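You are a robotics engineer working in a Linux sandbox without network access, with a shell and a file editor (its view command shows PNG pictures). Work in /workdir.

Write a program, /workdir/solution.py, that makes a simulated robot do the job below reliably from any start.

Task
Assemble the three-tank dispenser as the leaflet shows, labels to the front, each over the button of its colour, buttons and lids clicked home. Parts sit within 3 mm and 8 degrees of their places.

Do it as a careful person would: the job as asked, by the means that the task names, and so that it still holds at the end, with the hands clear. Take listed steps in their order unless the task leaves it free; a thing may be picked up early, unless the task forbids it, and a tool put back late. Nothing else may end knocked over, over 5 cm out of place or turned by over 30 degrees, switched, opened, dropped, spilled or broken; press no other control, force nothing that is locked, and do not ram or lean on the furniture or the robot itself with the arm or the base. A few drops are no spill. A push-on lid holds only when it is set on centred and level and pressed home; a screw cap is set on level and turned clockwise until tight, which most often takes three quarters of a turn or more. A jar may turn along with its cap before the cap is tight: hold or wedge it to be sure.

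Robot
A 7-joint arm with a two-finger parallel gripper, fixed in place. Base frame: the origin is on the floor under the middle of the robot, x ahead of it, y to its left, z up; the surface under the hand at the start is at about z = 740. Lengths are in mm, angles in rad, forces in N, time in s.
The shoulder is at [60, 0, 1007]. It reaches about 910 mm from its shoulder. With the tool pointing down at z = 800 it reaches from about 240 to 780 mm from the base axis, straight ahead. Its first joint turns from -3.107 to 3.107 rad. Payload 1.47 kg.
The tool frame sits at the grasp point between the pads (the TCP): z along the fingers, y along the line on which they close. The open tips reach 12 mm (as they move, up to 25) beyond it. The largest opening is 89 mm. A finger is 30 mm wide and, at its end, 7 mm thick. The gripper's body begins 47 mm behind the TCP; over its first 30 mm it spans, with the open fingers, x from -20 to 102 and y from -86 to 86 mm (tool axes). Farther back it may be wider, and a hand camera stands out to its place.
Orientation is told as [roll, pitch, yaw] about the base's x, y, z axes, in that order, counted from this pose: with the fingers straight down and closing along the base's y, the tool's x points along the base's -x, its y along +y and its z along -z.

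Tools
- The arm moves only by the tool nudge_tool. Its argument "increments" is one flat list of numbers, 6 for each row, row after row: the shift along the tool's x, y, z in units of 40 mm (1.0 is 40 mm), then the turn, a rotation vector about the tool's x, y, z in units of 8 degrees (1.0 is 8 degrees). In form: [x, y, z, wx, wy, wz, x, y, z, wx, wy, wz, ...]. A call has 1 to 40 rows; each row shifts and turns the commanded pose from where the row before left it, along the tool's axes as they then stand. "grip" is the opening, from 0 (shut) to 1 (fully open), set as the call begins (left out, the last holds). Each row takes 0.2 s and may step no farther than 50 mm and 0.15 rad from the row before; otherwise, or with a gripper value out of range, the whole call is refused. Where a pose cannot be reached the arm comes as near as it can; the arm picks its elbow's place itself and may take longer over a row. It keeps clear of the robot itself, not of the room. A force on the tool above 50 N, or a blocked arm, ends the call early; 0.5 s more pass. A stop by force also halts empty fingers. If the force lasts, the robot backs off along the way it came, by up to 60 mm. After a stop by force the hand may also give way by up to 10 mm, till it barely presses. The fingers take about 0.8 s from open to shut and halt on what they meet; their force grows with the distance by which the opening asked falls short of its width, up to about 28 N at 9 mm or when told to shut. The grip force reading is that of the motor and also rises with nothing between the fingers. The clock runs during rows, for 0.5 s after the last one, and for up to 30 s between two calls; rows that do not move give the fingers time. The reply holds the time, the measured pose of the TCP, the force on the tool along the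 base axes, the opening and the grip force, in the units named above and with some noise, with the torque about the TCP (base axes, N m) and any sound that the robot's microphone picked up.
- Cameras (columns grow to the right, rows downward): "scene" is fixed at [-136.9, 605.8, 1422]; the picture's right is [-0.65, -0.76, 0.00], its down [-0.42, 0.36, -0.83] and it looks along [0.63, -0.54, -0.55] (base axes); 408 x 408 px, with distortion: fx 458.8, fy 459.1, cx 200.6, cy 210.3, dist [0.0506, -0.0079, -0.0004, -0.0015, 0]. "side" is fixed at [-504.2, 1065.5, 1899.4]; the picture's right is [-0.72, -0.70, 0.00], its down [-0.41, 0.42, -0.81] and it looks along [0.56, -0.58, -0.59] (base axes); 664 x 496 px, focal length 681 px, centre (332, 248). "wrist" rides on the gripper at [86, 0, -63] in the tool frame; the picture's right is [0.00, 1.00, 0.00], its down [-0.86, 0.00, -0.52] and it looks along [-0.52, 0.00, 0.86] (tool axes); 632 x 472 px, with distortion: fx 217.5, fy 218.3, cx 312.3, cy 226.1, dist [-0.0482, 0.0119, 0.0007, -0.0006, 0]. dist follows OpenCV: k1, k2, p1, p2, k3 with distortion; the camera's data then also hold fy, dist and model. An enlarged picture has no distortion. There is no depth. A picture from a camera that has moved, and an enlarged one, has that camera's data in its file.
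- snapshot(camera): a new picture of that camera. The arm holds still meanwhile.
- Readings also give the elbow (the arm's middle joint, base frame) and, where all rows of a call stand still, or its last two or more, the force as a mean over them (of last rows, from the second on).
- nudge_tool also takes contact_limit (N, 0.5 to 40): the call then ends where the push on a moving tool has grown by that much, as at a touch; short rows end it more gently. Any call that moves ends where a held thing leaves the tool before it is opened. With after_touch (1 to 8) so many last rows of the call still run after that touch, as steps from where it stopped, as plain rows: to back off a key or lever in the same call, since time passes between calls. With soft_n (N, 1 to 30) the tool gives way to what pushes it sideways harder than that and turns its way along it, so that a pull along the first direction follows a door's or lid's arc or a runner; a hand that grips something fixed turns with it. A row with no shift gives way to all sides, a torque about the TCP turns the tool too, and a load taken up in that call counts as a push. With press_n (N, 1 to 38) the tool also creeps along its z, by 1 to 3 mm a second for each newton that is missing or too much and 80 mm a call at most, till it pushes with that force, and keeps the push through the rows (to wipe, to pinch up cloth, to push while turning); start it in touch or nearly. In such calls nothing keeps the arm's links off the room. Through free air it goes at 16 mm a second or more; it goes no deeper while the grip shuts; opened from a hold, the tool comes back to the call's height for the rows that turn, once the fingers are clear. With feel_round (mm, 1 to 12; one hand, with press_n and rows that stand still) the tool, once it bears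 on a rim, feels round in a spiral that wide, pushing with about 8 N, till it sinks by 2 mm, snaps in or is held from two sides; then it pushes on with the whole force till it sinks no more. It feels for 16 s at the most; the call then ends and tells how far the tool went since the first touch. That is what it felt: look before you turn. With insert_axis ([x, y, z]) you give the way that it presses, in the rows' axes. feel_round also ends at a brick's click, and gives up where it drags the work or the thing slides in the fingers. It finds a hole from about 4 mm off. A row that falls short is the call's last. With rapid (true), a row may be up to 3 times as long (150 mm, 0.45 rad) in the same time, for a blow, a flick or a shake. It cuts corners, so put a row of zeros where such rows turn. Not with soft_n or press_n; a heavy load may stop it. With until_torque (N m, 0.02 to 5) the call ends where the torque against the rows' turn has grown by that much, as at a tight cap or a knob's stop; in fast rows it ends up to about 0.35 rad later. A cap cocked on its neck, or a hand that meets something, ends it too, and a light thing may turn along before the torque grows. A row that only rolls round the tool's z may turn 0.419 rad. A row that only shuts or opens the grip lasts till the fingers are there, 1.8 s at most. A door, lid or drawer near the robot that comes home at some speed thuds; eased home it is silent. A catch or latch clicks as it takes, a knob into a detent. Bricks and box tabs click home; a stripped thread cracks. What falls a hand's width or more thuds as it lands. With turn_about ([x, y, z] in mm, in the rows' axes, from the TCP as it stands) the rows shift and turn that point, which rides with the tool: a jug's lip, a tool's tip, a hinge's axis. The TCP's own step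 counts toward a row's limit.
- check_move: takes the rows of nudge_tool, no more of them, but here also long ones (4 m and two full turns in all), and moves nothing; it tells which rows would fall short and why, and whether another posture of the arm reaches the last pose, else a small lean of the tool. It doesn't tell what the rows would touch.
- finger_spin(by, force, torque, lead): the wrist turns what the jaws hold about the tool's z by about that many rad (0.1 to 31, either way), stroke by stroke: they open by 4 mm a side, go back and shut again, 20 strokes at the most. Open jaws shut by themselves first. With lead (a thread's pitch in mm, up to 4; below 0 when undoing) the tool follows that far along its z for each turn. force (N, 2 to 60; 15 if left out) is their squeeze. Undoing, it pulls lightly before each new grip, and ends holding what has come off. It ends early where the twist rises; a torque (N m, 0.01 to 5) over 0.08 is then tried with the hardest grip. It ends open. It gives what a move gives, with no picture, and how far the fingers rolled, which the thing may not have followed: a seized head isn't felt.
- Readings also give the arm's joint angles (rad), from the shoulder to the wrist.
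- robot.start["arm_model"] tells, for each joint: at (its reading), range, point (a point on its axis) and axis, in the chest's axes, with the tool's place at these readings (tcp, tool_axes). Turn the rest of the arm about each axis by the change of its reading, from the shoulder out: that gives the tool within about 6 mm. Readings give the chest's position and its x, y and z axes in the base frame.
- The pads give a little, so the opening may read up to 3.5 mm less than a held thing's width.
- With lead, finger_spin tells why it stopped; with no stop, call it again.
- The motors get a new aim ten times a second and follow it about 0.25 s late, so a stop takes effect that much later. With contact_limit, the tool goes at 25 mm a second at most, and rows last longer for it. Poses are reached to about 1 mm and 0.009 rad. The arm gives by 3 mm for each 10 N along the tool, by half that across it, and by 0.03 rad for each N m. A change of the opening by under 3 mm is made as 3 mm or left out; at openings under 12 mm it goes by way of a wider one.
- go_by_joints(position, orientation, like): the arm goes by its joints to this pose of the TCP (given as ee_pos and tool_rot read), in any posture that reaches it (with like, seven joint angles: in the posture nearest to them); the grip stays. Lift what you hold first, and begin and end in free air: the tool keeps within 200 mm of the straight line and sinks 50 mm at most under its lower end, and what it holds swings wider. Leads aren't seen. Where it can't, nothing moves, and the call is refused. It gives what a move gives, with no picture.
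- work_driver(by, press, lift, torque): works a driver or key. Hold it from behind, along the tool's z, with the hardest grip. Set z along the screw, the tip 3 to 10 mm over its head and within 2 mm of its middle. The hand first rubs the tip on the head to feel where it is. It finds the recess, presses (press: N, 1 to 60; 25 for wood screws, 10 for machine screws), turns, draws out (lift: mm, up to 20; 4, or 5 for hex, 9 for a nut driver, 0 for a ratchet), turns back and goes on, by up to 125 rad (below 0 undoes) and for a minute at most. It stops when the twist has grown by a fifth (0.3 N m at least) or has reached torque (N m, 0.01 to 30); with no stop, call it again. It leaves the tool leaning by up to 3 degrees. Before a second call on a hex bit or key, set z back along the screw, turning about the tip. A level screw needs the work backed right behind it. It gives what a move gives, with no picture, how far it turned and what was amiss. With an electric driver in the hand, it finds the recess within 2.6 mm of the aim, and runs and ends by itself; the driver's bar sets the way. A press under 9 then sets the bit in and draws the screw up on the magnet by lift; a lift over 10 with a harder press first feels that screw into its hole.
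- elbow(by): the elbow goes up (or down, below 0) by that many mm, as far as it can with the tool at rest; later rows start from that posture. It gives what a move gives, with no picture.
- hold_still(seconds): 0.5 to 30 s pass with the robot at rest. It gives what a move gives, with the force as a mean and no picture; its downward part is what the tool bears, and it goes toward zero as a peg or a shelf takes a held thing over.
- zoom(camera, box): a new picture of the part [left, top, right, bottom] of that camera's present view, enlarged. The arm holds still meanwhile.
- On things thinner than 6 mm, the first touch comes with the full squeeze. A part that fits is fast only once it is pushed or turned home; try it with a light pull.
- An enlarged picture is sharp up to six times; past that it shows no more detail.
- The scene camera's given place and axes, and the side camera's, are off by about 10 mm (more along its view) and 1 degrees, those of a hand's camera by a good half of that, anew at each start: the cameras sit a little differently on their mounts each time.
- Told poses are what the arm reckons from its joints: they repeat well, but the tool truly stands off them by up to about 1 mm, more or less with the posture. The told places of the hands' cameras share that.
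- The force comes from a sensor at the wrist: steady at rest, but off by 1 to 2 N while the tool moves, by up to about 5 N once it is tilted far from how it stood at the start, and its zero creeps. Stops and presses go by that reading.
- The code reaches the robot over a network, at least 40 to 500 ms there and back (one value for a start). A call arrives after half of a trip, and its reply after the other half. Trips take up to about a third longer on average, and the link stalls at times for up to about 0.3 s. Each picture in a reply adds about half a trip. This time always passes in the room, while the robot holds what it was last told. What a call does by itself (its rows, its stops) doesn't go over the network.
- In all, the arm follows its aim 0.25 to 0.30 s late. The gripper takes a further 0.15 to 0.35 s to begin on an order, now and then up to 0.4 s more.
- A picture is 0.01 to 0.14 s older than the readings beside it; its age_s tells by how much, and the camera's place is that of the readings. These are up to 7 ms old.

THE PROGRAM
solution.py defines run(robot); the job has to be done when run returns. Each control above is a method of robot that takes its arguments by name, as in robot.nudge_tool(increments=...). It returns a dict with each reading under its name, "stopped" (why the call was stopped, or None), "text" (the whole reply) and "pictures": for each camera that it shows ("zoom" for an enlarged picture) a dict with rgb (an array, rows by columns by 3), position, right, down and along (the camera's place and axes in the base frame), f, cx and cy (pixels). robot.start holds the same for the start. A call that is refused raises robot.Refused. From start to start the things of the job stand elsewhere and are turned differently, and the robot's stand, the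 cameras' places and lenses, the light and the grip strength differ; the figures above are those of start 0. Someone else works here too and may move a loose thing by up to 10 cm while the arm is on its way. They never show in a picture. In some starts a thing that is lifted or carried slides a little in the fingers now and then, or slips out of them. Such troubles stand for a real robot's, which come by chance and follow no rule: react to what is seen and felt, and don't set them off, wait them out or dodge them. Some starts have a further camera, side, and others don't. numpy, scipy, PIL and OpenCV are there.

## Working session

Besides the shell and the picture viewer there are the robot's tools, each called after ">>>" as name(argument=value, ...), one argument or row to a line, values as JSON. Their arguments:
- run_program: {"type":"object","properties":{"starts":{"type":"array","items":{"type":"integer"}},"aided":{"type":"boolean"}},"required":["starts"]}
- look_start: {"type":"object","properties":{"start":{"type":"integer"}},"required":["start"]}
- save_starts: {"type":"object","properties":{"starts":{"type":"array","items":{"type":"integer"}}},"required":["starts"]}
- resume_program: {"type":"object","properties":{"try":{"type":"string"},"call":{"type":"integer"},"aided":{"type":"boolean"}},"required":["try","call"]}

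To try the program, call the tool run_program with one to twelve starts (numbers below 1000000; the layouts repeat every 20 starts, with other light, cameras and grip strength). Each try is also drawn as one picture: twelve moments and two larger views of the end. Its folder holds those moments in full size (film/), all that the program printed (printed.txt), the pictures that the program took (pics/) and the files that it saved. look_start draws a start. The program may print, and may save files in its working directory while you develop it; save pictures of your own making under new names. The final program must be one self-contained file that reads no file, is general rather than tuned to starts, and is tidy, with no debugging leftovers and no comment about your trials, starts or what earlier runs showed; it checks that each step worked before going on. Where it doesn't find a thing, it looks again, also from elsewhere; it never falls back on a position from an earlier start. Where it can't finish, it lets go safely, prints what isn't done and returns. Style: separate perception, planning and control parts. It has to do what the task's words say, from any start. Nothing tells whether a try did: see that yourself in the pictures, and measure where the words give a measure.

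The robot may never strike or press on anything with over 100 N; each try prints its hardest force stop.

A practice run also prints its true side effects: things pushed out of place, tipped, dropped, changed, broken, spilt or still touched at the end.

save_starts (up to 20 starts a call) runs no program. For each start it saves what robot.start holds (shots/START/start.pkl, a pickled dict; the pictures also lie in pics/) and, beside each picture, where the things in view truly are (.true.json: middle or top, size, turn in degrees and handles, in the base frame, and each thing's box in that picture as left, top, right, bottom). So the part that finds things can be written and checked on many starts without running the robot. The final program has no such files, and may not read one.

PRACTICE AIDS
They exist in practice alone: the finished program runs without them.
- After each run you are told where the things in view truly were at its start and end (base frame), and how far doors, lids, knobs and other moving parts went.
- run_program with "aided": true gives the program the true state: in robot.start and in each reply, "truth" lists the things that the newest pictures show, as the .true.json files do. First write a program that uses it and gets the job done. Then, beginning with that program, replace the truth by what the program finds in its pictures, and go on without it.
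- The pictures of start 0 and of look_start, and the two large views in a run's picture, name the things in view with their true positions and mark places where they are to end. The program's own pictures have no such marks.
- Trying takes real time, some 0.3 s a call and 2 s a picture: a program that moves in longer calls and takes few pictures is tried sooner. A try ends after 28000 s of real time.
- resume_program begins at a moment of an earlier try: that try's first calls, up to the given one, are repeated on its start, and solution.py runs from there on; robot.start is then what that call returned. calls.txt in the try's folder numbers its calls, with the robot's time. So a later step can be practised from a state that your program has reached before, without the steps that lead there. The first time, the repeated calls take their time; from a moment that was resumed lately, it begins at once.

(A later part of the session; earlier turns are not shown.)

View /workdir/runs/018_start2/film.png

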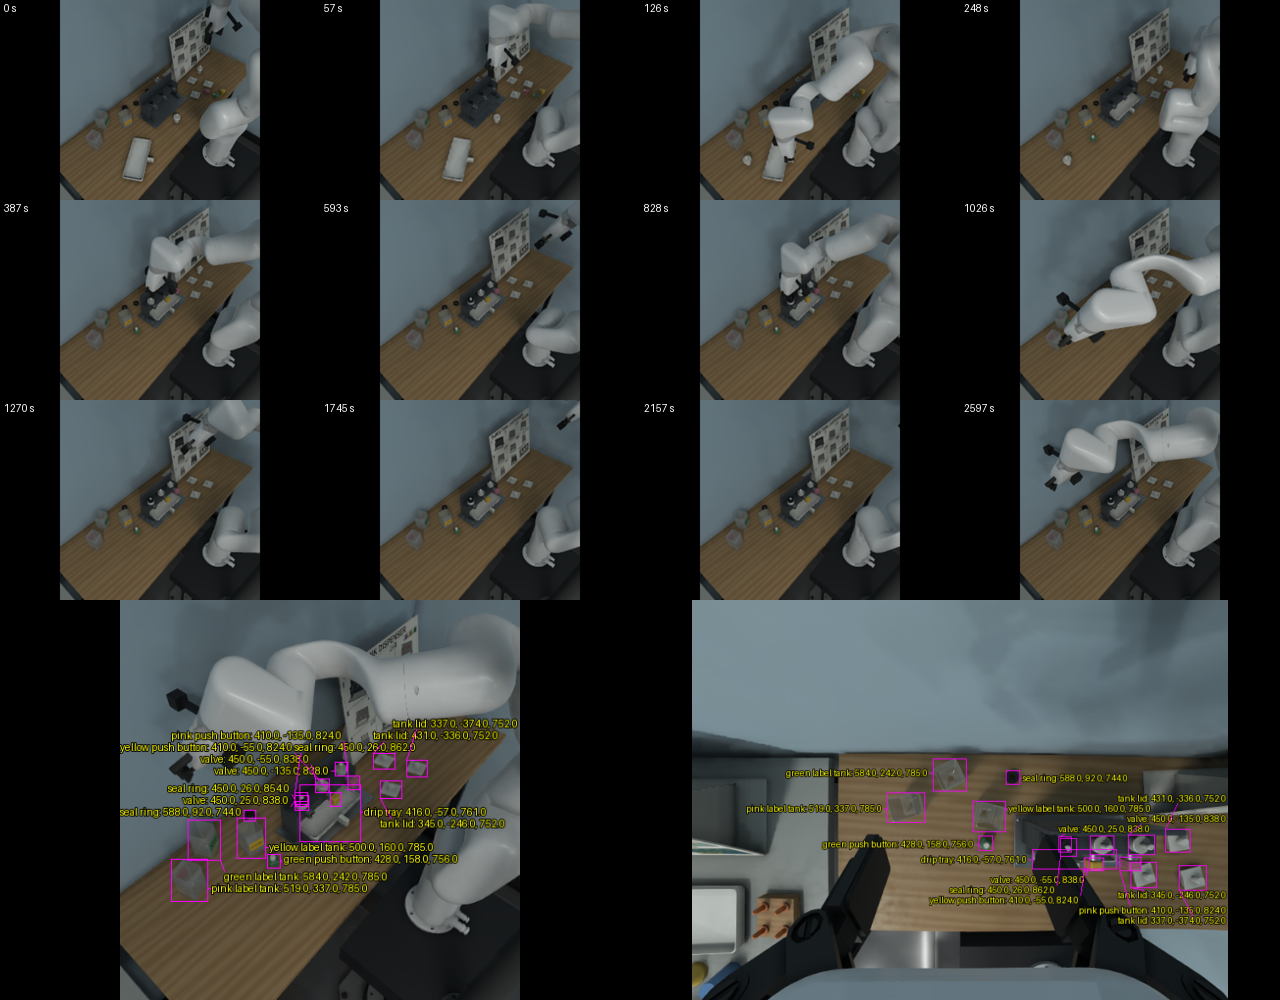

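```bash
cd /workdir; ls; wc -l src/*.py tools/*.py; cat src/00_head.py src/10_geometry.py src/20_shapes.py
```

```text
pics
runs
shots
solution.py
src
src_v1
start0
tools
view
    18 src/00_head.py
   127 src/10_geometry.py
    99 src/20_shapes.py
   298 src/30_vision.py
   327 src/40_scene.py
   431 src/50_planning.py
   168 src/60_control.py
   157 src/65_worker.py
   294 src/70_job.py
     9 tools/c1.py
    21 tools/c2.py
    23 tools/det.py
    87 tools/dev.py
    49 tools/devlog.py
    17 tools/g1.py
    37 tools/g2.py
    32 tools/g3.py
    32 tools/g4.py
    11 tools/h1.py
    46 tools/kin0.py
    13 tools/lg.py
    50 tools/lib0.py
    18 tools/m1.py
    13 tools/mont.py
    14 tools/plan.py
    12 tools/pm.py
     7 tools/post.py
     7 tools/sum.py
    37 tools/t1.py
    16 tools/tt.py
    15 tools/v1.py
    11 tools/v2.py
    53 tools/x1.py
     6 tools/x2.py
    24 tools/x3.py
  2579 total
"""Assembles the three-tank dispenser: tray, buttons, valves, seal rings, tanks and lids.

Parts of this file: geometry and shapes, perception, planning, control, and the job itself.
Lengths are in mm, angles in rad, forces in N. Poses are 4 x 4 matrices in the base frame.
"""
import contextlib
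import copy
import functools
import itertools
from dataclasses import dataclass, field

import cv2
import numpy as np
from scipy import ndimage
from scipy.spatial import ConvexHull
from scipy.spatial.transform import Rotation


# ======================================================================================
# Geometry
# ======================================================================================

UP = np.array([0.0, 0.0, 1.0])
FINGERS_DOWN = np.diag([-1.0, 1.0, -1.0, 1.0])
deg = np.radians


def shift(x=0.0, y=0.0, z=0.0):
    pose = np.eye(4)
    pose[:3, 3] = x, y, z
    return pose


def turn(x=0.0, y=0.0, z=0.0):
    pose = np.eye(4)
    pose[:3, :3] = Rotation.from_rotvec([x, y, z]).as_matrix()
    return pose


def twist(six):
    return shift(*six[:3]) @ turn(*six[3:])


def untwist(pose):
    return np.r_[pose[:3, 3], Rotation.from_matrix(pose[:3, :3]).as_rotvec()]


def inverse(pose):
    back = np.eye(4)
    back[:3, :3] = pose[:3, :3].T
    back[:3, 3] = -pose[:3, :3].T @ pose[:3, 3]
    return back


def apply(pose, points):
    return np.asarray(points, float) @ pose[:3, :3].T + pose[:3, 3]


def adjoint(pose):
    """Carries a small twist from the pose's own axes into its parent's."""
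    rot = pose[:3, :3]
    return np.block([[rot, np.cross(pose[:3, 3], rot.T).T], [np.zeros((3, 3)), rot]])


def heading(pose, axis=0):
    return float(np.arctan2(pose[1, axis], pose[0, axis]))


def lean(pose):
    return float(np.arccos(np.clip(pose[2, 2], -1, 1)))


def wrap(angle, period=2 * np.pi):
    return (angle + period / 2) % period - period / 2


def apart(a, b):
    return float(np.linalg.norm(a[:3, 3] - b[:3, 3]))


def between(a, b, part):
    """The pose that lies this part of the way from a to b."""
    pose = a @ turn(*untwist(inverse(a) @ b)[3:] * part)
    pose[:3, 3] = a[:3, 3] + part * (b[:3, 3] - a[:3, 3])
    return pose


def hand_pose(point, yaw, tilt=0.0):
    """Fingers down, the camera behind them as seen along yaw; tilt swings the tips toward it."""
    return shift(*point) @ turn(z=yaw) @ turn(y=tilt) @ FINGERS_DOWN


class Piece:
    """A convex piece of a shape: the hull of some points, grown by a radius.

    A flat piece is only an outline on a face; a solid one also hides what lies behind it.
    """

    def __init__(self, points, radius=0.0, drawn=True):
        self.points, self.radius, self.drawn = np.asarray(points, float), radius, drawn
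        self.solid = np.linalg.matrix_rank(self.points - self.points[0], 1e-6) == 3
        if self.solid:
            planes = ConvexHull(self.points).equations
            self.planes = planes[np.unique(planes.round(4), axis=0, return_index=True)[1]]
            self.planes[:, 3] -= radius

    def depth(self, points):
        """About the distance of points from the piece; negative inside."""
        return (points @ self.planes[:, :3].T + self.planes[:, 3]).max(-1)

    def hides(self, eye, points, skin=0.35):
        """Tells which points the piece, less a thin skin, hides from the eye."""
        start = self.planes[:, :3] @ eye + self.planes[:, 3] + skin
        slope = (points - eye) @ self.planes[:, :3].T
        slope[np.abs(slope) < 1e-9] = 1e-9
        cut = -start / slope
        enter = np.where(slope < 0, cut, 0.0).max(1).clip(0)
        return enter < np.where(slope > 0, cut, 1.0).min(1).clip(None, 1)


def corners_of(shape):
    return np.concatenate([piece.points for piece in shape])


def box(xs, ys, zs, radius=0.0, **more):
    spans = [sorted({min(s) + radius, max(s) - radius}) for s in (xs, ys, zs)]
    return Piece(list(itertools.product(*spans)), radius, **more)


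def lathe(profile, at=(0, 0, 0), axis=2, sides=32, **more):
    """A round piece from (radius, height) pairs, about the z axis or the x axis."""
    angle = np.arange(sides) * 2 * np.pi / sides
    points = np.array([(r * np.cos(a), r * np.sin(a), h) for r, h in profile for a in angle])
    return Piece(np.roll(points, 1 if axis == 0 else 0, 1) + at, **more)


def slab(half_x, half_y, corner, heights, foot=0.0):
    """An upright prism on a rectangle with rounded corners, with a foot that tapers below it."""
    angle = (np.arange(4)[:, None] + np.linspace(0, 1, 5)).ravel() * np.pi / 2
    signs = np.repeat([(1, 1), (-1, 1), (-1, -1), (1, -1)], 5, 0)
    centres, rays = signs * (half_x - corner, half_y - corner), np.c_[np.cos(angle), np.sin(angle)]
    levels = [(corner, z) for z in heights] + ([(corner - foot, heights[0] - foot)] if foot else [])
    return Piece([(x, y, z) for radius, z in levels for x, y in centres + radius * rays])


# ======================================================================================
# Shapes of the hand, the housing and the parts
# ======================================================================================

FULL_GAP = 88.8


def finger_reach(gap):
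    """How far the finger tips stand beyond the TCP at this opening."""
    return float(np.sqrt(55.0 ** 2 - (gap / 2 - 9) ** 2) - 30.0)


def mirrored(rows):
    return [(x * a, y * b, z) for x, y, z in rows for a in (-1, 1) for b in (-1, 1)]


HAND_BODY = [
    Piece(mirrored([(19, 42, -47), (22, 51, -58), (36, 26, -148), (16, 48, -140), (30, 30, -95)])),
    lathe([(40, -148), (42, -290)], sides=12),
    box((-9, 9), (-55, 55), (-174, -156)),
    box((-57, -30), (-17, 17), (-126, -84)),
    Piece([(x, y, z) for x, z in ((77, -84), (100, -68), (112, -86), (88, -103)) for y in (-24, 24)]),
    Piece([(x, y, z) for x, z in ((34, -133), (34, -119), (80, -88), (86, -99)) for y in (-8, 8)])]


# The tips and pads of the fully open fingers, as the camera sees them.
FINGER_TIPS = [box((-x, x), (side * inner, side * outer), (-25, tip))
               for x, inner, outer, tip in ((15, 46.4, 52.45, 10.9), (14, 44.15, 46.4, 10.0)) for side in (-1, 1)]


@functools.lru_cache(maxsize=None)
def _fingers(gap):
    tip, half = finger_reach(gap), gap / 2
    swing = np.arccos((half - 9) / 55.0) - deg(31.5)
    knuckle = (35 + 55 * np.cos(swing), -93 + 55 * np.sin(swing))
    pad = [(15, 0, 0), (15, 5, 0), (8, 7, 0), (8, 14, 14), (15, 0, 38), (15, 7, 38), (8, 18, 42)]
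    link = [(15, half + 2, tip - 38), (9, half + 19, tip - 42), (15, 14, -55), (7, *knuckle),
            (7, knuckle[0] - 3, knuckle[1] - 9), (7, 48, -98)]
    pieces = []
    for side in (-1, 1):
        pieces += [Piece([(a * x, side * (half + y), tip - z) for x, y, z in pad for a in (-1, 1)]),
                   Piece([(a * x, side * y, z) for x, y, z in link for a in (-1, 1)])]
    return pieces


def hand_shape(gap):
    """The fingers, the gripper, its camera and the wrist, in the tool's axes."""
    return _fingers(round(min(max(gap, 0), FULL_GAP))) + HAND_BODY


# The housing's axes: on the table under the middle hole, x to the back, y to the left.
BAY_Y = (80.0, 0.0, -80.0)
PLATE_TOP, SHELF_TOP, WALL_TOP = 5.0, 98.0, 148.0
COLLAR_FRONT, COLLAR_Z, WALL_FRONT = -36.0, 84.0, 26.5


def _housing():
    pieces = [box((-84.6, 45.4), (-140, 140), (0, PLATE_TOP)),
              box((-21.8, WALL_FRONT), (-122, 122), (70, SHELF_TOP)),
              box((-21.8, WALL_FRONT), (-122, 122), (SHELF_TOP, SHELF_TOP)),
              box((WALL_FRONT, 36), (-122, 122), (PLATE_TOP, WALL_TOP), 1.0)]
    for side in (-1, 1):
        pieces += [box((-21.8, WALL_FRONT), (side * 112.3, side * 122), (PLATE_TOP, 70)),
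                   box((-49.2, WALL_FRONT), (side * 101.3, side * 112), (PLATE_TOP, 12), 0.8)]
    for y in BAY_Y:
        pieces += [lathe([(12.3, SHELF_TOP)], (0, y, 0)),
                   lathe([(12.5, COLLAR_FRONT), (12.5, -21.8)], (0, y, COLLAR_Z), 0),
                   lathe([(12.5, COLLAR_FRONT)], (0, y, COLLAR_Z), 0),
                   lathe([(8.7, COLLAR_FRONT)], (0, y, COLLAR_Z), 0)]
    return pieces


HOUSING = _housing()

# The leaflet's axes: the middle of the sheet's lower edge, x to the back. It leans on a foot.
SHEET_WIDTH, SHEET_LENGTH = 423.0, 302.5
SHEET = shift(z=4.0) @ turn(y=deg(14.3))
SHEET_CORNERS = apply(SHEET, [(0, side * SHEET_WIDTH / 2, z) for side in (-1, 1) for z in (0, SHEET_LENGTH)])
LEAFLET = [Piece(SHEET_CORNERS),
           Piece([*SHEET_CORNERS, *SHEET_CORNERS + (8, 0, 0),
                  *box((0, 108), (-SHEET_WIDTH / 2, SHEET_WIDTH / 2), (0, 5)).points], drawn=False)]

LABEL = box((-25.1, -25.1), (-20.2, 20.2), (29.5, 62.3))

# A part's axes: under its middle as it stands in the dispenser, x to the back.
SHAPES = {
    "tray": [slab(45, 100, 9, (4.3, 16), foot=4.3), box((-75, -43.5), (-7, 7), (0, 24), 2.8),
             slab(42.3, 97.3, 6.3, (16,))],
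    "button": [box((-10, 10), (-13, 13), (0, 26), 4.0),
               lathe([(7, 10), (7, 20.5), (5.5, 22)], (0, 0, 13), 0)],
    "valve": [lathe([(10.3, 0), (12, 1.7), (12, 30)]), lathe([(18, 29.8), (18, 41.1), (17.3, 41.8)]),
              lathe([(6, 41.8), (6, 58.6), (4.6, 60)]), lathe([(4.6, 60)])],
    "ring": [lathe([(16, 0), (16, 8)]), lathe([(16, 8)]), lathe([(7.2, 8)])],
    "tank": [slab(25, 25, 4.6, (2.5, 90), foot=2.5), slab(25, 25, 4.6, (90,)), LABEL],
    "lid": [box((-21.2, 21.2), (-21.2, 21.2), (0, 7)), box((-25.5, 25.5), (-25.5, 25.5), (6.8, 10.9), 1.2),
            lathe([(7.9, 10.9), (9, 21.7), (8.1, 25)]), lathe([(8.1, 25)])]}

# The turn about its upright axis that leaves a part's shape as it is.
SYMMETRY = {"tray": 2 * np.pi, "button": 2 * np.pi, "tank": 2 * np.pi, "lid": np.pi / 2, "valve": 0, "ring": 0}
```

```bash
cd /workdir; cat src/30_vision.py
```

```text
# ======================================================================================
# Perception: pictures, and fitting shapes to their edges
# ======================================================================================

CAMERA_IN_TOOL = np.array([[0.0, -0.85586, -0.51721, 86.2],
                           [1.0, 0.0, 0.0, 0.0],
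                           [0.0, -0.51721, 0.85586, -63.9],
                           [0.0, 0.0, 0.0, 1.0]])
POSE_NOISE = np.array([0.3, 0.3, 0.3, 0.0008, 0.0008, 0.0008])
ROUGH_NOISE = np.array([2.0, 2.0, 2.0, 0.003, 0.003, 0.003])
MOUNT_FREEDOM = np.array([6.0, 6.0, 10.0, 0.015, 0.015, 0.015])
TABLE_HEIGHT = 740.0


class Rig:
    """A camera's told place on the tool, and the offset (mount) of its true place from the told one."""

    def __init__(self):
        self.place, self.mount, self._readings = CAMERA_IN_TOOL, np.eye(4), []

    def note(self, tool, camera):
        self._readings.append(untwist(inverse(tool @ CAMERA_IN_TOOL) @ camera))
        self.place = CAMERA_IN_TOOL @ twist(np.median(self._readings, 0))


class View:
    """An undistorted picture with its camera. For the wrist camera, the hand is masked out."""

    def __init__(self, picture, rig, tool=None, gap=None):
        self.f, self.centre = picture["f"], np.array([picture["cx"], picture["cy"]]) - 0.5
        self.told = np.eye(4)
        axes = np.stack([picture[k] for k in ("right", "down", "along")], 1)
        self.told[:3, :3] = Rotation.from_matrix(axes).as_matrix()
        self.told[:3, 3] = picture["position"]
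        self.rig = rig
        self.rgb = np.ascontiguousarray(picture["rgb"][..., :3])
        self.size = np.array(self.rgb.shape[1::-1])
        self.valid = np.ones(self.rgb.shape[:2], np.uint8)
        if np.any(picture.get("dist", 0)):
            ideal = np.array([[self.f, 0, self.centre[0]], [0, self.f, self.centre[1]], [0, 0, 1]])
            lens = ideal.copy()
            lens[1, 1] = picture.get("fy", self.f)
            maps = cv2.initUndistortRectifyMap(lens, np.array(picture["dist"], float), None, ideal,
                                               tuple(map(int, self.size)), cv2.CV_32FC1)
            self.rgb = cv2.remap(self.rgb, *maps, cv2.INTER_CUBIC)
            self.valid = cv2.remap(self.valid, *maps, cv2.INTER_NEAREST)
        if tool is not None:
            rig.note(tool, self.told)
            self.valid &= 1 - self.silhouette(hand_shape(gap), tool, grow=3.0)
        self._tones = None

    @property
    def camera(self):
        return self.told @ self.rig.mount

    @property
    def tool(self):
        return self.told @ inverse(self.rig.place)

    @property
    def tones(self):
        """Log brightness and two log colour ratios: shade changes only the first."""
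        if self._tones is None:
            log = np.log(cv2.GaussianBlur(self.rgb.astype(np.float32), (0, 0), 0.9) + 12)
            ratios = np.dstack([log[..., 0] - log[..., 2],
                                log[..., 1] - (log[..., 0] + log[..., 2]) / 2])
            self._tones = np.dstack([log.mean(2), cv2.GaussianBlur(ratios, (0, 0), 0.7)])
        return self._tones

    def with_hand(self):
        """The same view, without the hand masked out."""
        view = copy.copy(self)
        view.valid = np.ones_like(self.valid)
        return view

    def pixels(self, local):
        return self.f * local[..., :2] / np.maximum(local[..., 2:], 1.0) + self.centre

    def project(self, points):
        return self.pixels(apply(inverse(self.camera), points))

    def ground(self, pixels, height):
        """Where the rays through these pixels meet a level plane."""
        rays = np.c_[(np.asarray(pixels) - self.centre) / self.f, np.ones(len(pixels))]
        rays = rays @ self.camera[:3, :3].T
        eye = self.camera[:3, 3]
        return eye + rays * (height - eye[2]) / np.minimum(rays[:, 2:], -0.05)

    def sees(self, pixels):
        return sample(self.valid, pixels, cv2.INTER_NEAREST, cv2.BORDER_CONSTANT) > 0

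    def silhouette(self, shape, pose, grow=0.0):
        mask = np.zeros(self.rgb.shape[:2], np.uint8)
        to_camera = inverse(self.camera) @ pose
        for piece in shape:
            local = apply(to_camera, piece.points)
            if piece.solid and local[:, 2].max() > 5:
                local[:, 2] = local[:, 2].clip(5)
                rim = (piece.radius + grow) / local[:, None, 2:] * self.f * OCTAGON
                points = (self.pixels(local)[:, None] + rim).reshape(-1, 2).clip(-2e4, 2e4)
                hull = cv2.convexHull((points * 8).round().astype(np.int32))
                cv2.fillConvexPoly(mask, hull, 1, shift=3)
        return mask


OCTAGON = np.array([(np.cos(a), np.sin(a)) for a in np.arange(8) * np.pi / 4])


def sample(image, pixels, how=cv2.INTER_LINEAR, border=cv2.BORDER_REPLICATE):
    """Image values at an array of pixel places."""
    flat = np.asarray(pixels, np.float32).reshape(-1, 2)
    padded = np.zeros((len(flat) // 512 + 1, 512, 2), np.float32)
    padded.reshape(-1, 2)[:len(flat)] = flat.clip(-3e4, 3e4)
    values = cv2.remap(image, padded, None, how, borderMode=border)
    return values.reshape(-1, *image.shape[2:])[:len(flat)].reshape(
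        *np.shape(pixels)[:-1], *image.shape[2:])


def hidden(view, points, blockers):
    """Tells which points (base frame) lie behind any of the placed shapes."""
    behind = np.zeros(len(points), bool)
    for shape, pose in blockers:
        back = inverse(pose)
        eye, local = apply(back, view.camera[:3, 3]), apply(back, points)
        for piece in shape:
            if piece.solid:
                behind |= piece.hides(eye, local)
    return behind


def outline(view, shape, pose, blockers=(), spacing=6.0):
    """Visible points on the outlines of a shape's pieces, in the camera's axes, with normals."""
    to_camera = inverse(view.camera) @ pose
    points, normals, owners = [], [], []
    for index, piece in enumerate(shape):
        local = apply(to_camera, piece.points)
        if not piece.drawn or local[:, 2].min() < 15:
            continue
        flat = view.pixels(local)
        ring = cv2.convexHull(flat.astype(np.float32), returnPoints=False).ravel()
        ring = np.r_[ring, ring[0]]
        sides = np.diff(flat[ring], axis=0)
        ends = np.r_[0, np.cumsum(np.linalg.norm(sides, axis=1))]
        along = np.arange(spacing / 2, ends[-1], spacing)
        side = np.searchsorted(ends, along) - 1
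        first, second = local[ring[side]], local[ring[side + 1]]
        part = ((along - ends[side]) / (ends[side + 1] - ends[side]))[:, None]
        part = part * first[:, 2:] / (part * first[:, 2:] + (1 - part) * second[:, 2:])
        out = np.cross(second, first)
        out /= np.linalg.norm(out, axis=1, keepdims=True)
        points.append(first + part * (second - first) + piece.radius * out)
        normals.append(out[:, :2] / np.linalg.norm(out[:, :2], axis=1, keepdims=True))
        owners.append(np.full(len(side), index))
    if not points:
        return np.zeros((0, 3)), np.zeros((0, 2)), np.zeros(0, int)
    points, normals, owners = map(np.concatenate, (points, normals, owners))
    keep = view.sees(view.pixels(points))
    points, normals, owners = points[keep], normals[keep], owners[keep]
    placed = apply(view.camera, points)
    keep = ~hidden(view, placed, blockers)
    for index, piece in enumerate(shape):
        keep &= (owners == index) | ~hidden(view, placed, [([piece], pose)])
    return points[keep], normals[keep], owners[keep]


def edge_profiles(view, pixels, normals, reach):
    """Edge strength (0 to 1) at each whole-pixel step along the normals."""
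    steps = np.arange(-reach - 1, reach + 2)[None, :, None, None]
    across = np.array([-2.0, 0.0, 2.0])[None, None, :, None]
    tangents = normals[:, ::-1] * (1, -1)
    places = pixels[:, None, None] + steps * normals[:, None, None] + across * tangents[:, None, None]
    tones = sample(view.tones, places).mean(2)
    slope = np.linalg.norm((tones[:, 2:] - tones[:, :-2]) * (1.0, 1.5, 1.5), axis=2)
    return slope / (slope + 0.08)


def match_edges(view, points, normals, width):
    """For each outline point, the offset (px) of the likeliest edge near it, and its strength."""
    reach = int(2.5 * width) + 2
    strength = edge_profiles(view, view.pixels(points), normals, reach)
    middle = strength[:, 1:-1]
    peaks = (middle >= strength[:, :-2]) & (middle > strength[:, 2:])
    offsets = np.arange(1 - reach, reach)
    clear = (middle - 0.22).clip(0) * peaks
    best = np.argmax(clear * np.exp(-0.5 * (offsets / width) ** 2), 1)
    rows = np.arange(len(points))
    low, top, high = (strength[rows, best + k] for k in range(3))
    fine = (0.5 * (low - high) / np.minimum(low - 2 * top + high, -1e-6)).clip(-0.5, 0.5)
    return offsets[best] + fine, (clear[rows, best] / 0.4).clip(0, 1)


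def pixel_slopes(view, points, normals):
    """How far outline points move along their normals for a twist in the camera's axes."""
    depth = points[:, 2:]
    slope = np.c_[normals, -(normals * points[:, :2]).sum(1, keepdims=True) / depth] * view.f / depth
    return np.c_[slope, np.cross(points, slope)]


def view_equations(view, shape, pose, blockers, width, noise):
    """Normal equations for the shape's twist in one camera's axes, and how well it fits there."""
    points, normals, _ = outline(view, shape, pose, blockers)
    if len(points) < 8:
        return np.zeros((6, 6)), np.zeros(6), 0, 0.0
    width_px = max(width * view.f / np.median(points[:, 2]), 0.8)
    offset, strength = match_edges(view, points, normals, width_px)
    weight = strength * (1 - (offset / (2.5 * width_px + 0.5)) ** 2).clip(0) ** 2
    slopes = pixel_slopes(view, points, normals)
    scaled = slopes.T * weight / (1.0 + width_px) ** 2
    matrix, vector = scaled @ slopes, scaled @ offset
    damp = np.linalg.inv(np.eye(6) + matrix * noise ** 2)
    return damp @ matrix, damp @ vector, len(points), weight.sum()


@dataclass
class Fit:
    pose: np.ndarray
    match: float
    points: int
    spread: np.ndarray


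def fit_shape(views, shape, guess, freedom, widths, blockers=(), axes=None, noise=POSE_NOISE,
              finger_views=()):
    """Moves a shape from its guessed pose until its outlines lie on the pictures' edges.

    freedom: how far it may be off along and about each of the axes (its own by default).
    widths: how far (mm) edges are looked for, round by round.
    finger_views: views of the open fingers. With them, the shared mount is corrected too.
    """
    calibrate = bool(finger_views)
    axes = guess if axes is None else axes
    offset = inverse(axes) @ guess
    frame, rig = axes.copy(), views[0].rig
    prior = 1 / np.r_[freedom, MOUNT_FREEDOM if calibrate else np.full(6, 1e-7)].clip(1e-7) ** 2
    for width in widths:
        matrix = np.diag(prior)
        vector = -prior * np.r_[untwist(inverse(axes) @ frame), untwist(rig.mount) * calibrate]
        count = agree = 0
        for view in views:
            m, v, n, good = view_equations(view, shape, frame @ offset, blockers, width, noise)
            chain = np.hstack([adjoint(inverse(view.camera) @ frame), -np.eye(6)])
            matrix += chain.T @ m @ chain
            vector += chain.T @ v
            count, agree = count + n, agree + good
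        for view in finger_views:
            m, v, _, _ = view_equations(view, FINGER_TIPS, view.tool, (), 0.7 * width, POSE_NOISE)
            matrix[6:, 6:] += m
            vector[6:] -= v
        step = np.linalg.solve(matrix, vector)
        frame = frame @ twist(step[:6])
        if calibrate:
            rig.mount = rig.mount @ twist(step[6:])
    spread = np.sqrt(np.diag(np.linalg.inv(matrix))[:6])
    return Fit(frame @ offset, agree / max(count, 1), count, spread)


def edge_scores(view, points, normals, step):
    """The mean edge strength under each of several sets of outline points."""
    blur = max(0.5 * step * view.f / np.median(points[..., 2]), 0.7)
    tones = cv2.GaussianBlur(view.tones * np.float32((1.0, 1.5, 1.5)), (0, 0), blur)
    pixels = view.pixels(points)
    slope = sum(sample(cv2.Sobel(tones, -1, 1 - k, k), pixels) * normals[:, k:k + 1].astype(np.float32)
                for k in (0, 1))
    contrast = np.linalg.norm(slope, axis=-1) * np.hypot(blur, 1.2) * 0.3
    return (contrast / (contrast + 0.25) * view.sees(pixels)).mean(-1)


def search_shape(views, shape, guess, spans, step, yaws=(0.0,), blockers=()):
    """Tries a shape on a grid of places round its guessed pose; gives the pose that fits best."""
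    steps = [np.arange(-(span // step), span // step + 1) * step for span in spans]
    offsets = np.array(list(itertools.product(*steps))) @ guess[:3, :3].T
    scores = np.zeros((len(yaws), len(offsets)))
    for (row, yaw), view in itertools.product(enumerate(yaws), views):
        points, normals, _ = outline(view, shape, guess @ turn(z=yaw), blockers)
        if len(points) >= 8:
            some = slice(None, None, len(points) // 200 + 1)
            moved = points[some] + (offsets @ view.camera[:3, :3])[:, None]
            scores[row] += edge_scores(view, moved, normals[some], step) * min(len(points), 200)
    row, column = np.unravel_index(scores.argmax(), scores.shape)
    return shift(*offsets[column]) @ guess @ turn(z=yaws[row])


def find_mount(views, shape, guess):
    """Sets the shared mount roughly, so that views from several sides agree on a shape's place."""
    middle = corners_of(shape).mean(0)
    rows = [np.c_[np.eye(3), np.zeros((3, 3))] / 8, [[0, 0, 0, 0, 0, 1 / 4]]]
    values = [np.zeros(3), [TABLE_HEIGHT / 4]]
    for view in views:
        pose = search_shape([view], shape, guess, (21, 21, 18), 3.0)
        fit = fit_shape([view], shape, pose, (4, 4, 4, 0.01, 0.01, 0.02), (3, 2, 1.5, 1), noise=0.0)
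        weight = max(fit.match - 0.35, 0.01) * 2
        rows.append(weight * np.c_[-view.camera[:3, :3], np.eye(3)])
        values.append(weight * (apply(fit.pose, middle) - guess[:3, :3] @ middle))
    solution = np.linalg.lstsq(np.vstack(rows), np.concatenate(values), rcond=None)[0]
    views[0].rig.mount = views[0].rig.mount @ shift(*solution[:3])
    return shift(*solution[3:] - guess[:3, 3]) @ guess
```

```bash
cd /workdir; cat src/40_scene.py
```

```text
# ======================================================================================
# Perception: the table, the housing, the leaflet and the loose parts
# ======================================================================================

@dataclass
class Table:
    """The top's axes (x to the back, the origin under the robot) and its edges in them."""
    axes: np.ndarray
    low: np.ndarray
    high: np.ndarray

    @property
    def height(self):
        return self.axes[2, 3]

    def inside(self, points):
        """How far points lie within the edges."""
        flat = apply(inverse(self.axes), points)[..., :2]
        return np.minimum(flat - self.low, self.high - flat).min(-1)

    def grid(self, cell, height=0.0):
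        """The middles of square cells over the top, in the base frame."""
        xs, ys = (np.arange(a, b, cell) for a, b in zip(self.low, self.high))
        return apply(self.axes, np.stack(np.meshgrid(xs, ys, [height], indexing="ij"), -1)[:, :, 0])


def wood_tone(views, table):
    """The tones of the warmest colour that covers much of this area."""
    tones = []
    for view in views:
        pixels = view.project(table.grid(12.0))
        tones.append(sample(view.tones, pixels)[view.sees(pixels)])
    tones = np.concatenate(tones)
    counts, edges = np.histogram(tones[:, 1], 150, (-1, 2))
    counts = ndimage.gaussian_filter1d(counts.astype(float), 2.0)
    peaks = (counts == ndimage.maximum_filter1d(counts, 9)) & (counts > 0.006 * len(tones))
    warmest = edges[np.flatnonzero(peaks)[-1]] + 0.01
    return np.median(tones[np.abs(tones[:, 1] - warmest) < 0.06], 0)


def cover_of(tones, wood):
    """How sure it is (0 to 1) that tones belong to something other than wood, lit or in shade."""
    light, warm, green = np.moveaxis(tones - wood, -1, 0)
    warm = warm - 0.15 * light.clip(-0.8, 0)
    odd = np.maximum.reduce([-warm / 0.16, warm / 0.3, np.abs(green) / 0.08, -light / 1.3])
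    return (2 * odd - 1.5).clip(0, 1).astype(np.float32)


def cover_map(view, wood):
    return cv2.morphologyEx(cover_of(view.tones, wood), cv2.MORPH_CLOSE, np.ones((5, 5)))


def colour(tones, wood):
    """How far tones lie from grey and from wood, and their hues."""
    warm, green = tones[..., 1] - wood[1] + 0.45, tones[..., 2] - wood[2] + 0.03
    return np.hypot(green, 0.4 * (warm - warm.clip(-0.2, 0.55))), np.arctan2(green, 0.6 * warm)


def main_hue(strength, hue):
    return float(np.angle((strength ** 3 * np.exp(1j * hue)).sum()))


def tones_on(views, points, blockers):
    """What the views show at those of the points that they have in sight."""
    tones = [np.zeros((0, 3))]
    for view in views:
        pixels = view.project(points)
        tones.append(sample(view.tones, pixels)[view.sees(pixels) & ~hidden(view, points, blockers)])
    return np.concatenate(tones)


def inner_points(shape):
    return np.concatenate([piece.points + part * (piece.points.mean(0) - piece.points)
                           for piece in shape if piece.solid for part in (0.2, 0.35, 0.5)])


def find_table(groups, height):
    """The rectangle round the largest patch of wood; each group of views is from one camera."""
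    area = Table(shift(z=height), np.array([-500.0, -1100.0]), np.array([1100.0, 1100.0]))
    cells = area.grid(4.0)
    seen = np.zeros(cells.shape[:2], np.uint8)
    for views in groups:
        wood = wood_tone(views, Table(area.axes, np.array([200.0, -500.0]), np.array([750.0, 500.0])))
        for view in views:
            pixels = view.project(cells)
            seen |= view.sees(pixels) & (sample(cover_map(view, wood), pixels) < 0.3)
    patches, _ = ndimage.label(ndimage.binary_opening(seen, iterations=4))
    sizes = np.bincount(patches.ravel())[1:]
    points = cells[np.isin(patches, 1 + np.flatnonzero(sizes > 0.2 * sizes.max()))][:, :2]
    middle = points.mean(0)
    yaws = np.arctan2(middle[1], middle[0]) + deg(np.arange(-45, 45, 0.25))
    spans = np.ptp(points[ConvexHull(points).vertices] @ [np.cos(yaws), np.sin(yaws)], axis=0)
    axes = shift(z=height) @ turn(z=yaws[np.argmin(spans)])
    flat = points @ axes[:2, :2]
    return Table(axes, flat.min(0) - 3, flat.max(0) + 3)


class Survey:
    """Pictures from above, merged into maps of what stands on the table."""

    CELL = 2.0

    def __init__(self, views, table):
        self.views, self.table = views, table
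        self.wood = wood_tone(views, table)
        self.covers = [cover_map(view, self.wood) for view in views]
        self.cells = table.grid(self.CELL)
        self.layer = functools.lru_cache(maxsize=None)(self._layer)

    def _layer(self, height):
        """How sure it is that each cell is filled at this height: no view sees wood through it."""
        filled = np.ones(self.cells.shape[:2], np.float32)
        for view, cover in zip(self.views, self.covers):
            pixels = view.project(self.cells + height * UP)
            filled = np.minimum(filled, np.where(view.sees(pixels), sample(cover, pixels), 1))
        return filled

    def nearest(self, pose, count, blockers=()):
        """The views that have a place in sight from nearest by."""
        point = pose[None, :3, 3] + 8 * UP
        views = [view for view in self.views
                 if view.sees(view.project(point))[0] and not hidden(view, point, blockers)[0]]
        return sorted(views, key=lambda view: apart(view.camera, pose))[:count]

    def mean_over(self, image, inside, yaw, size):
        """For each cell, the image's mean over a region (told by a test) that is placed there."""
        steps = np.arange(-(size // self.CELL), size // self.CELL + 1) * self.CELL
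        kernel = inside(np.stack(np.meshgrid(steps, steps, [0.0], indexing="ij"), -1)[:, :, 0]
                        @ turn(z=yaw)[:3, :3]).astype(np.float32)
        return cv2.filter2D(image, -1, kernel / kernel.sum(), borderType=cv2.BORDER_CONSTANT)

    def peaks(self, scores, yaws, count, least, spacing):
        """The poses with the best scores, one score map for each yaw."""
        best, which = np.max(scores, 0), np.argmax(scores, 0)
        found = []
        while len(found) < count and best.max() > least:
            cell = np.unravel_index(best.argmax(), best.shape)
            yaw = heading(self.table.axes) + yaws[which[cell]]
            found.append((shift(*self.cells[cell]) @ turn(z=yaw), float(best[cell])))
            best[np.linalg.norm(self.cells - self.cells[cell], axis=2) < spacing] = -1
        return found

    def find_fixture(self, shape, xs, ys):
        """Fits a large shape where its footprint is filled, with wood before and beside it."""
        def within(grow):
            return lambda p: ((p[..., 0] > xs[0] - grow) & (p[..., 0] < xs[1])
                              & (p[..., 1] > ys[0] - grow) & (p[..., 1] < ys[1] + grow))
        floor, yaws = self.layer(2.0), deg(np.arange(-24, 25, 3))
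        size = np.hypot(max(np.abs(xs)), max(np.abs(ys))) + 25
        scores = [self.mean_over(floor, within(0), yaw, size) * 2
                  - self.mean_over(floor, lambda p: within(14)(p) & ~within(2)(p), yaw, size) - 1
                  for yaw in yaws]
        for pose, _ in self.peaks(scores, yaws, 5, 0.2, 30):
            views = self.nearest(pose, 4)
            if not views:
                continue
            pose = search_shape(views, shape, pose, (16, 16, 24), 4.0, deg([-3, -1, 1, 3]))
            fit = fit_shape(views, shape, pose, (8, 8, 8, 0, 0, 0.05), (4, 3, 3, 2, 2), noise=ROUGH_NOISE)
            if fit.match > 0.5:
                return fit.pose
        return None

    def find_housing(self):
        return self.find_fixture(HOUSING, (-84.6, 45.4), (-140, 140))

    def find_leaflet(self):
        return self.find_fixture(LEAFLET, (0, 60), (-SHEET_WIDTH / 2, SHEET_WIDTH / 2))

    def read_leaflet(self, leaflet, blockers):
        """The hues of the three bays, left to right, from the leaflet's view from above."""
        sheet = leaflet @ SHEET
        ys, zs = np.arange(-70, -SHEET_WIDTH / 2 + 6, -0.7), np.arange(10, 85, 0.7)
        points = apply(sheet, np.stack(np.meshgrid([-1.0], ys, zs, indexing="ij"), -1).reshape(-1, 3))
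        middle = sheet @ shift(0, ys.mean(), zs.mean())
        tones = np.tile(self.wood, (len(points), 1))
        for view in sorted(self.views, key=lambda view: -(inverse(middle) @ view.camera)[0, 3]
                           / apart(middle, view.camera) ** 2):
            pixels = view.project(points)
            clear = view.sees(pixels) & ~hidden(view, points, blockers)
            tones[clear] = sample(view.tones, pixels)[clear]
        strength, hue = colour(tones.reshape(len(ys), len(zs), 3), self.wood)
        patches, count = ndimage.label(ndimage.binary_opening(strength > 0.12, iterations=3))
        if count != len(BAY_Y):
            return None
        return [main_hue(strength[patches == k], hue[patches == k]) for k in range(1, count + 1)]

    def footprint(self, placed, height, grow=0.0):
        """Marks the cells that placed shapes fill at this height."""
        mask = np.zeros(self.cells.shape[:2], bool)
        for shape, pose in placed:
            reach = max(np.linalg.norm(piece.points, axis=1).max() for piece in shape) + grow + 5
            near = np.linalg.norm(self.cells - pose[:3, 3], axis=2) < reach
            mask[near] |= depth_in(shape, apply(inverse(pose), self.cells[near] + height * UP)) < grow
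        return mask

    def find_parts(self, wanted, fixed):
        """Finds up to the wanted number of each kind, the larger kinds first."""
        things = []
        for kind, height, step in SEARCH_ORDER:
            shape, known = SHAPES[kind], fixed + [thing.placed for thing in things]
            layer = self.layer(height) * ~self.footprint(known, 2.0, 2.0) * ~self.footprint(known, height, 2.0)
            yaws = np.arange(0, np.pi / 2 if kind == "tank" else SYMMETRY[kind] or step, step)
            size = max(np.linalg.norm(piece.points[:, :2], axis=1).max() for piece in shape) + 12

            def within(low, high):
                return lambda p: np.abs(depth_in(shape, p + height * UP) - (low + high) / 2) < (high - low) / 2
            scores = [self.mean_over(layer, within(-14, -0.5), yaw, size)
                      - 0.7 * self.mean_over(layer, within(3, 9), yaw, size) for yaw in yaws]
            found = [examine(self.nearest(pose, 4, known), kind, pose, self.wood, known, 6.0, step)
                     for pose, _ in self.peaks(scores, yaws, 12 if wanted[kind] else 0, 0.35, 24)]
            taken = []
            for thing in sorted(filter(None, found), key=lambda thing: -thing.match):
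                inner = apply(thing.pose, inner_points(shape))
                if len(taken) < wanted[kind] and self.table.inside(inner).min() > 0 and all(
                        depth_in(other, apply(inverse(pose), inner)).min() > 0
                        for other, pose in known + [other.placed for other in taken]):
                    taken.append(thing)
            things += taken
        return things


# Each kind, the height at which its footprint is looked for, and the step between the turns tried.
SEARCH_ORDER = (("tray", 6.0, deg(5)), ("tank", 8.0, deg(15)), ("lid", 8.0, deg(15)),
                ("valve", 36.0, 1.0), ("button", 13.0, deg(20)), ("ring", 4.0, 1.0))


def depth_in(shape, points):
    return np.min([piece.depth(points) for piece in shape if piece.solid], 0)


@dataclass(eq=False)
class Thing:
    kind: str
    pose: np.ndarray
    hue: float = 0.0
    match: float = 0.0

    @property
    def placed(self):
        return SHAPES[self.kind], self.pose

    @property
    def corners(self):
        return apply(self.pose, corners_of(SHAPES[self.kind]))


def label_side(views, pose, wood, blockers):
    """Turns a tank's pose so that its label is where the colour shows. Gives the hue too."""
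    grid = np.array([(-25.0, y, z) for y in np.linspace(-17, 17, 9) for z in (31, 34, 37, 53, 56, 59)])
    poses = [pose @ turn(z=k * np.pi / 2) for k in range(4)]
    looks = [colour(tones_on(views, apply(side, grid), blockers), wood) for side in poses]
    best = np.argmax([(strength - 0.04).clip(0, 0.1).sum() / (len(strength) + 5) for strength, _ in looks])
    return poses[best], main_hue(*looks[best])


def examine(views, kind, guess, wood, blockers, span, swing):
    """The part of this kind that the views show near a guessed pose, or None."""
    if not views:
        return None
    shape = [piece for piece in SHAPES[kind] if piece is not LABEL]
    yaws = np.arange(-0.7 * swing, 0.7 * swing + 0.01, deg(2 if kind == "tray" else 7)) if SYMMETRY[kind] else [0]
    if kind in ("tank", "button"):
        yaws = np.arange(0, np.pi / 2, deg(6)) if kind == "tank" else np.r_[yaws, yaws + np.pi]
    pose = search_shape(views, shape, guess, (span, span, 0), 2.0, yaws, blockers)
    freedom = (4, 4, 0, 0, 0, 0.15 if SYMMETRY[kind] else 0)
    fit = fit_shape(views, shape, pose, freedom, (2, 1.5, 1, 1, 0.7), blockers)
    thing = Thing(kind, fit.pose, match=fit.match)
    tones = tones_on(views, apply(fit.pose, inner_points(shape[:1] if kind == "button" else shape)), blockers)
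    if len(tones) < 10:
        return None
    strength, hue = colour(tones, wood)
    light, filled = np.median(tones[:, 0]) - wood[0], cover_of(tones, wood).mean()
    thing.notes = (round(float(fit.match), 2), round(float(filled), 2), round(float(light), 2), round(float(np.median(strength)), 2))
    DEBUG.append(thing)
    if (fit.match < (0.25 if kind == "tank" else 0.45) or filled < 0.7
            or (np.median(strength) > 0.13) != (kind == "button") or (light > -0.35 if kind == "ring" else light < -1.0)):
        return None
    if kind == "button":
        thing.hue = main_hue(strength, hue)
    if kind == "tank":
        thing.pose, thing.hue = label_side(views, fit.pose, wood, blockers)
    return thing

DEBUG = []

@dataclass
class Scene:
    """What is known of the room."""
    table: Table
    housing: np.ndarray = None
    leaflet: np.ndarray = None
    wood: np.ndarray = None
    loose: list = field(default_factory=list)
    fitted: dict = field(default_factory=dict)   # by kind and bay

    def built(self):
        return [(HOUSING, self.housing)] + [thing.placed for thing in self.fitted.values()]

    def fixtures(self):
        """What the hand has to keep off. Whatever lies behind or beside the table counts as wall."""
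        (front, right), (back, left) = self.table.low, self.table.high
        room = [box(xs, ys, (-50, 1500)) for xs, ys in (
            ((back + 10, back + 500), (right - 500, left + 500)),
            ((-500, back + 10), (right - 500, right - 10)), ((-500, back + 10), (left + 60, left + 500)))]
        if self.leaflet is None:
            return [(room, self.table.axes), self.layer(SHEET_LENGTH + 5)]
        return [(room, self.table.axes), (LEAFLET, self.leaflet), *self.built()]

    def layer(self, height):
        """A block that covers the table up to this height."""
        return [box(*zip(self.table.low, self.table.high), (-50, height))], self.table.axes

    def everything(self, but=None):
        return [(LEAFLET, self.leaflet), *self.built(),
                *(thing.placed for thing in self.loose if thing is not but)]

    def changed(self, view, around, radius=200.0):
        """Tells whether a view shows bare wood where a loose thing near a point should be."""
        for thing in self.loose:
            tones = tones_on([view], apply(thing.pose, inner_points(SHAPES[thing.kind])), ())
            if (np.linalg.norm(thing.pose[:3, 3] - around) < radius and len(tones) > 20
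                    and cover_of(tones, self.wood).mean() < 0.5):
                LOG("  gone", thing.kind, thing.pose[:3, 3], cover_of(tones, self.wood).mean())
                return True
        return False
```

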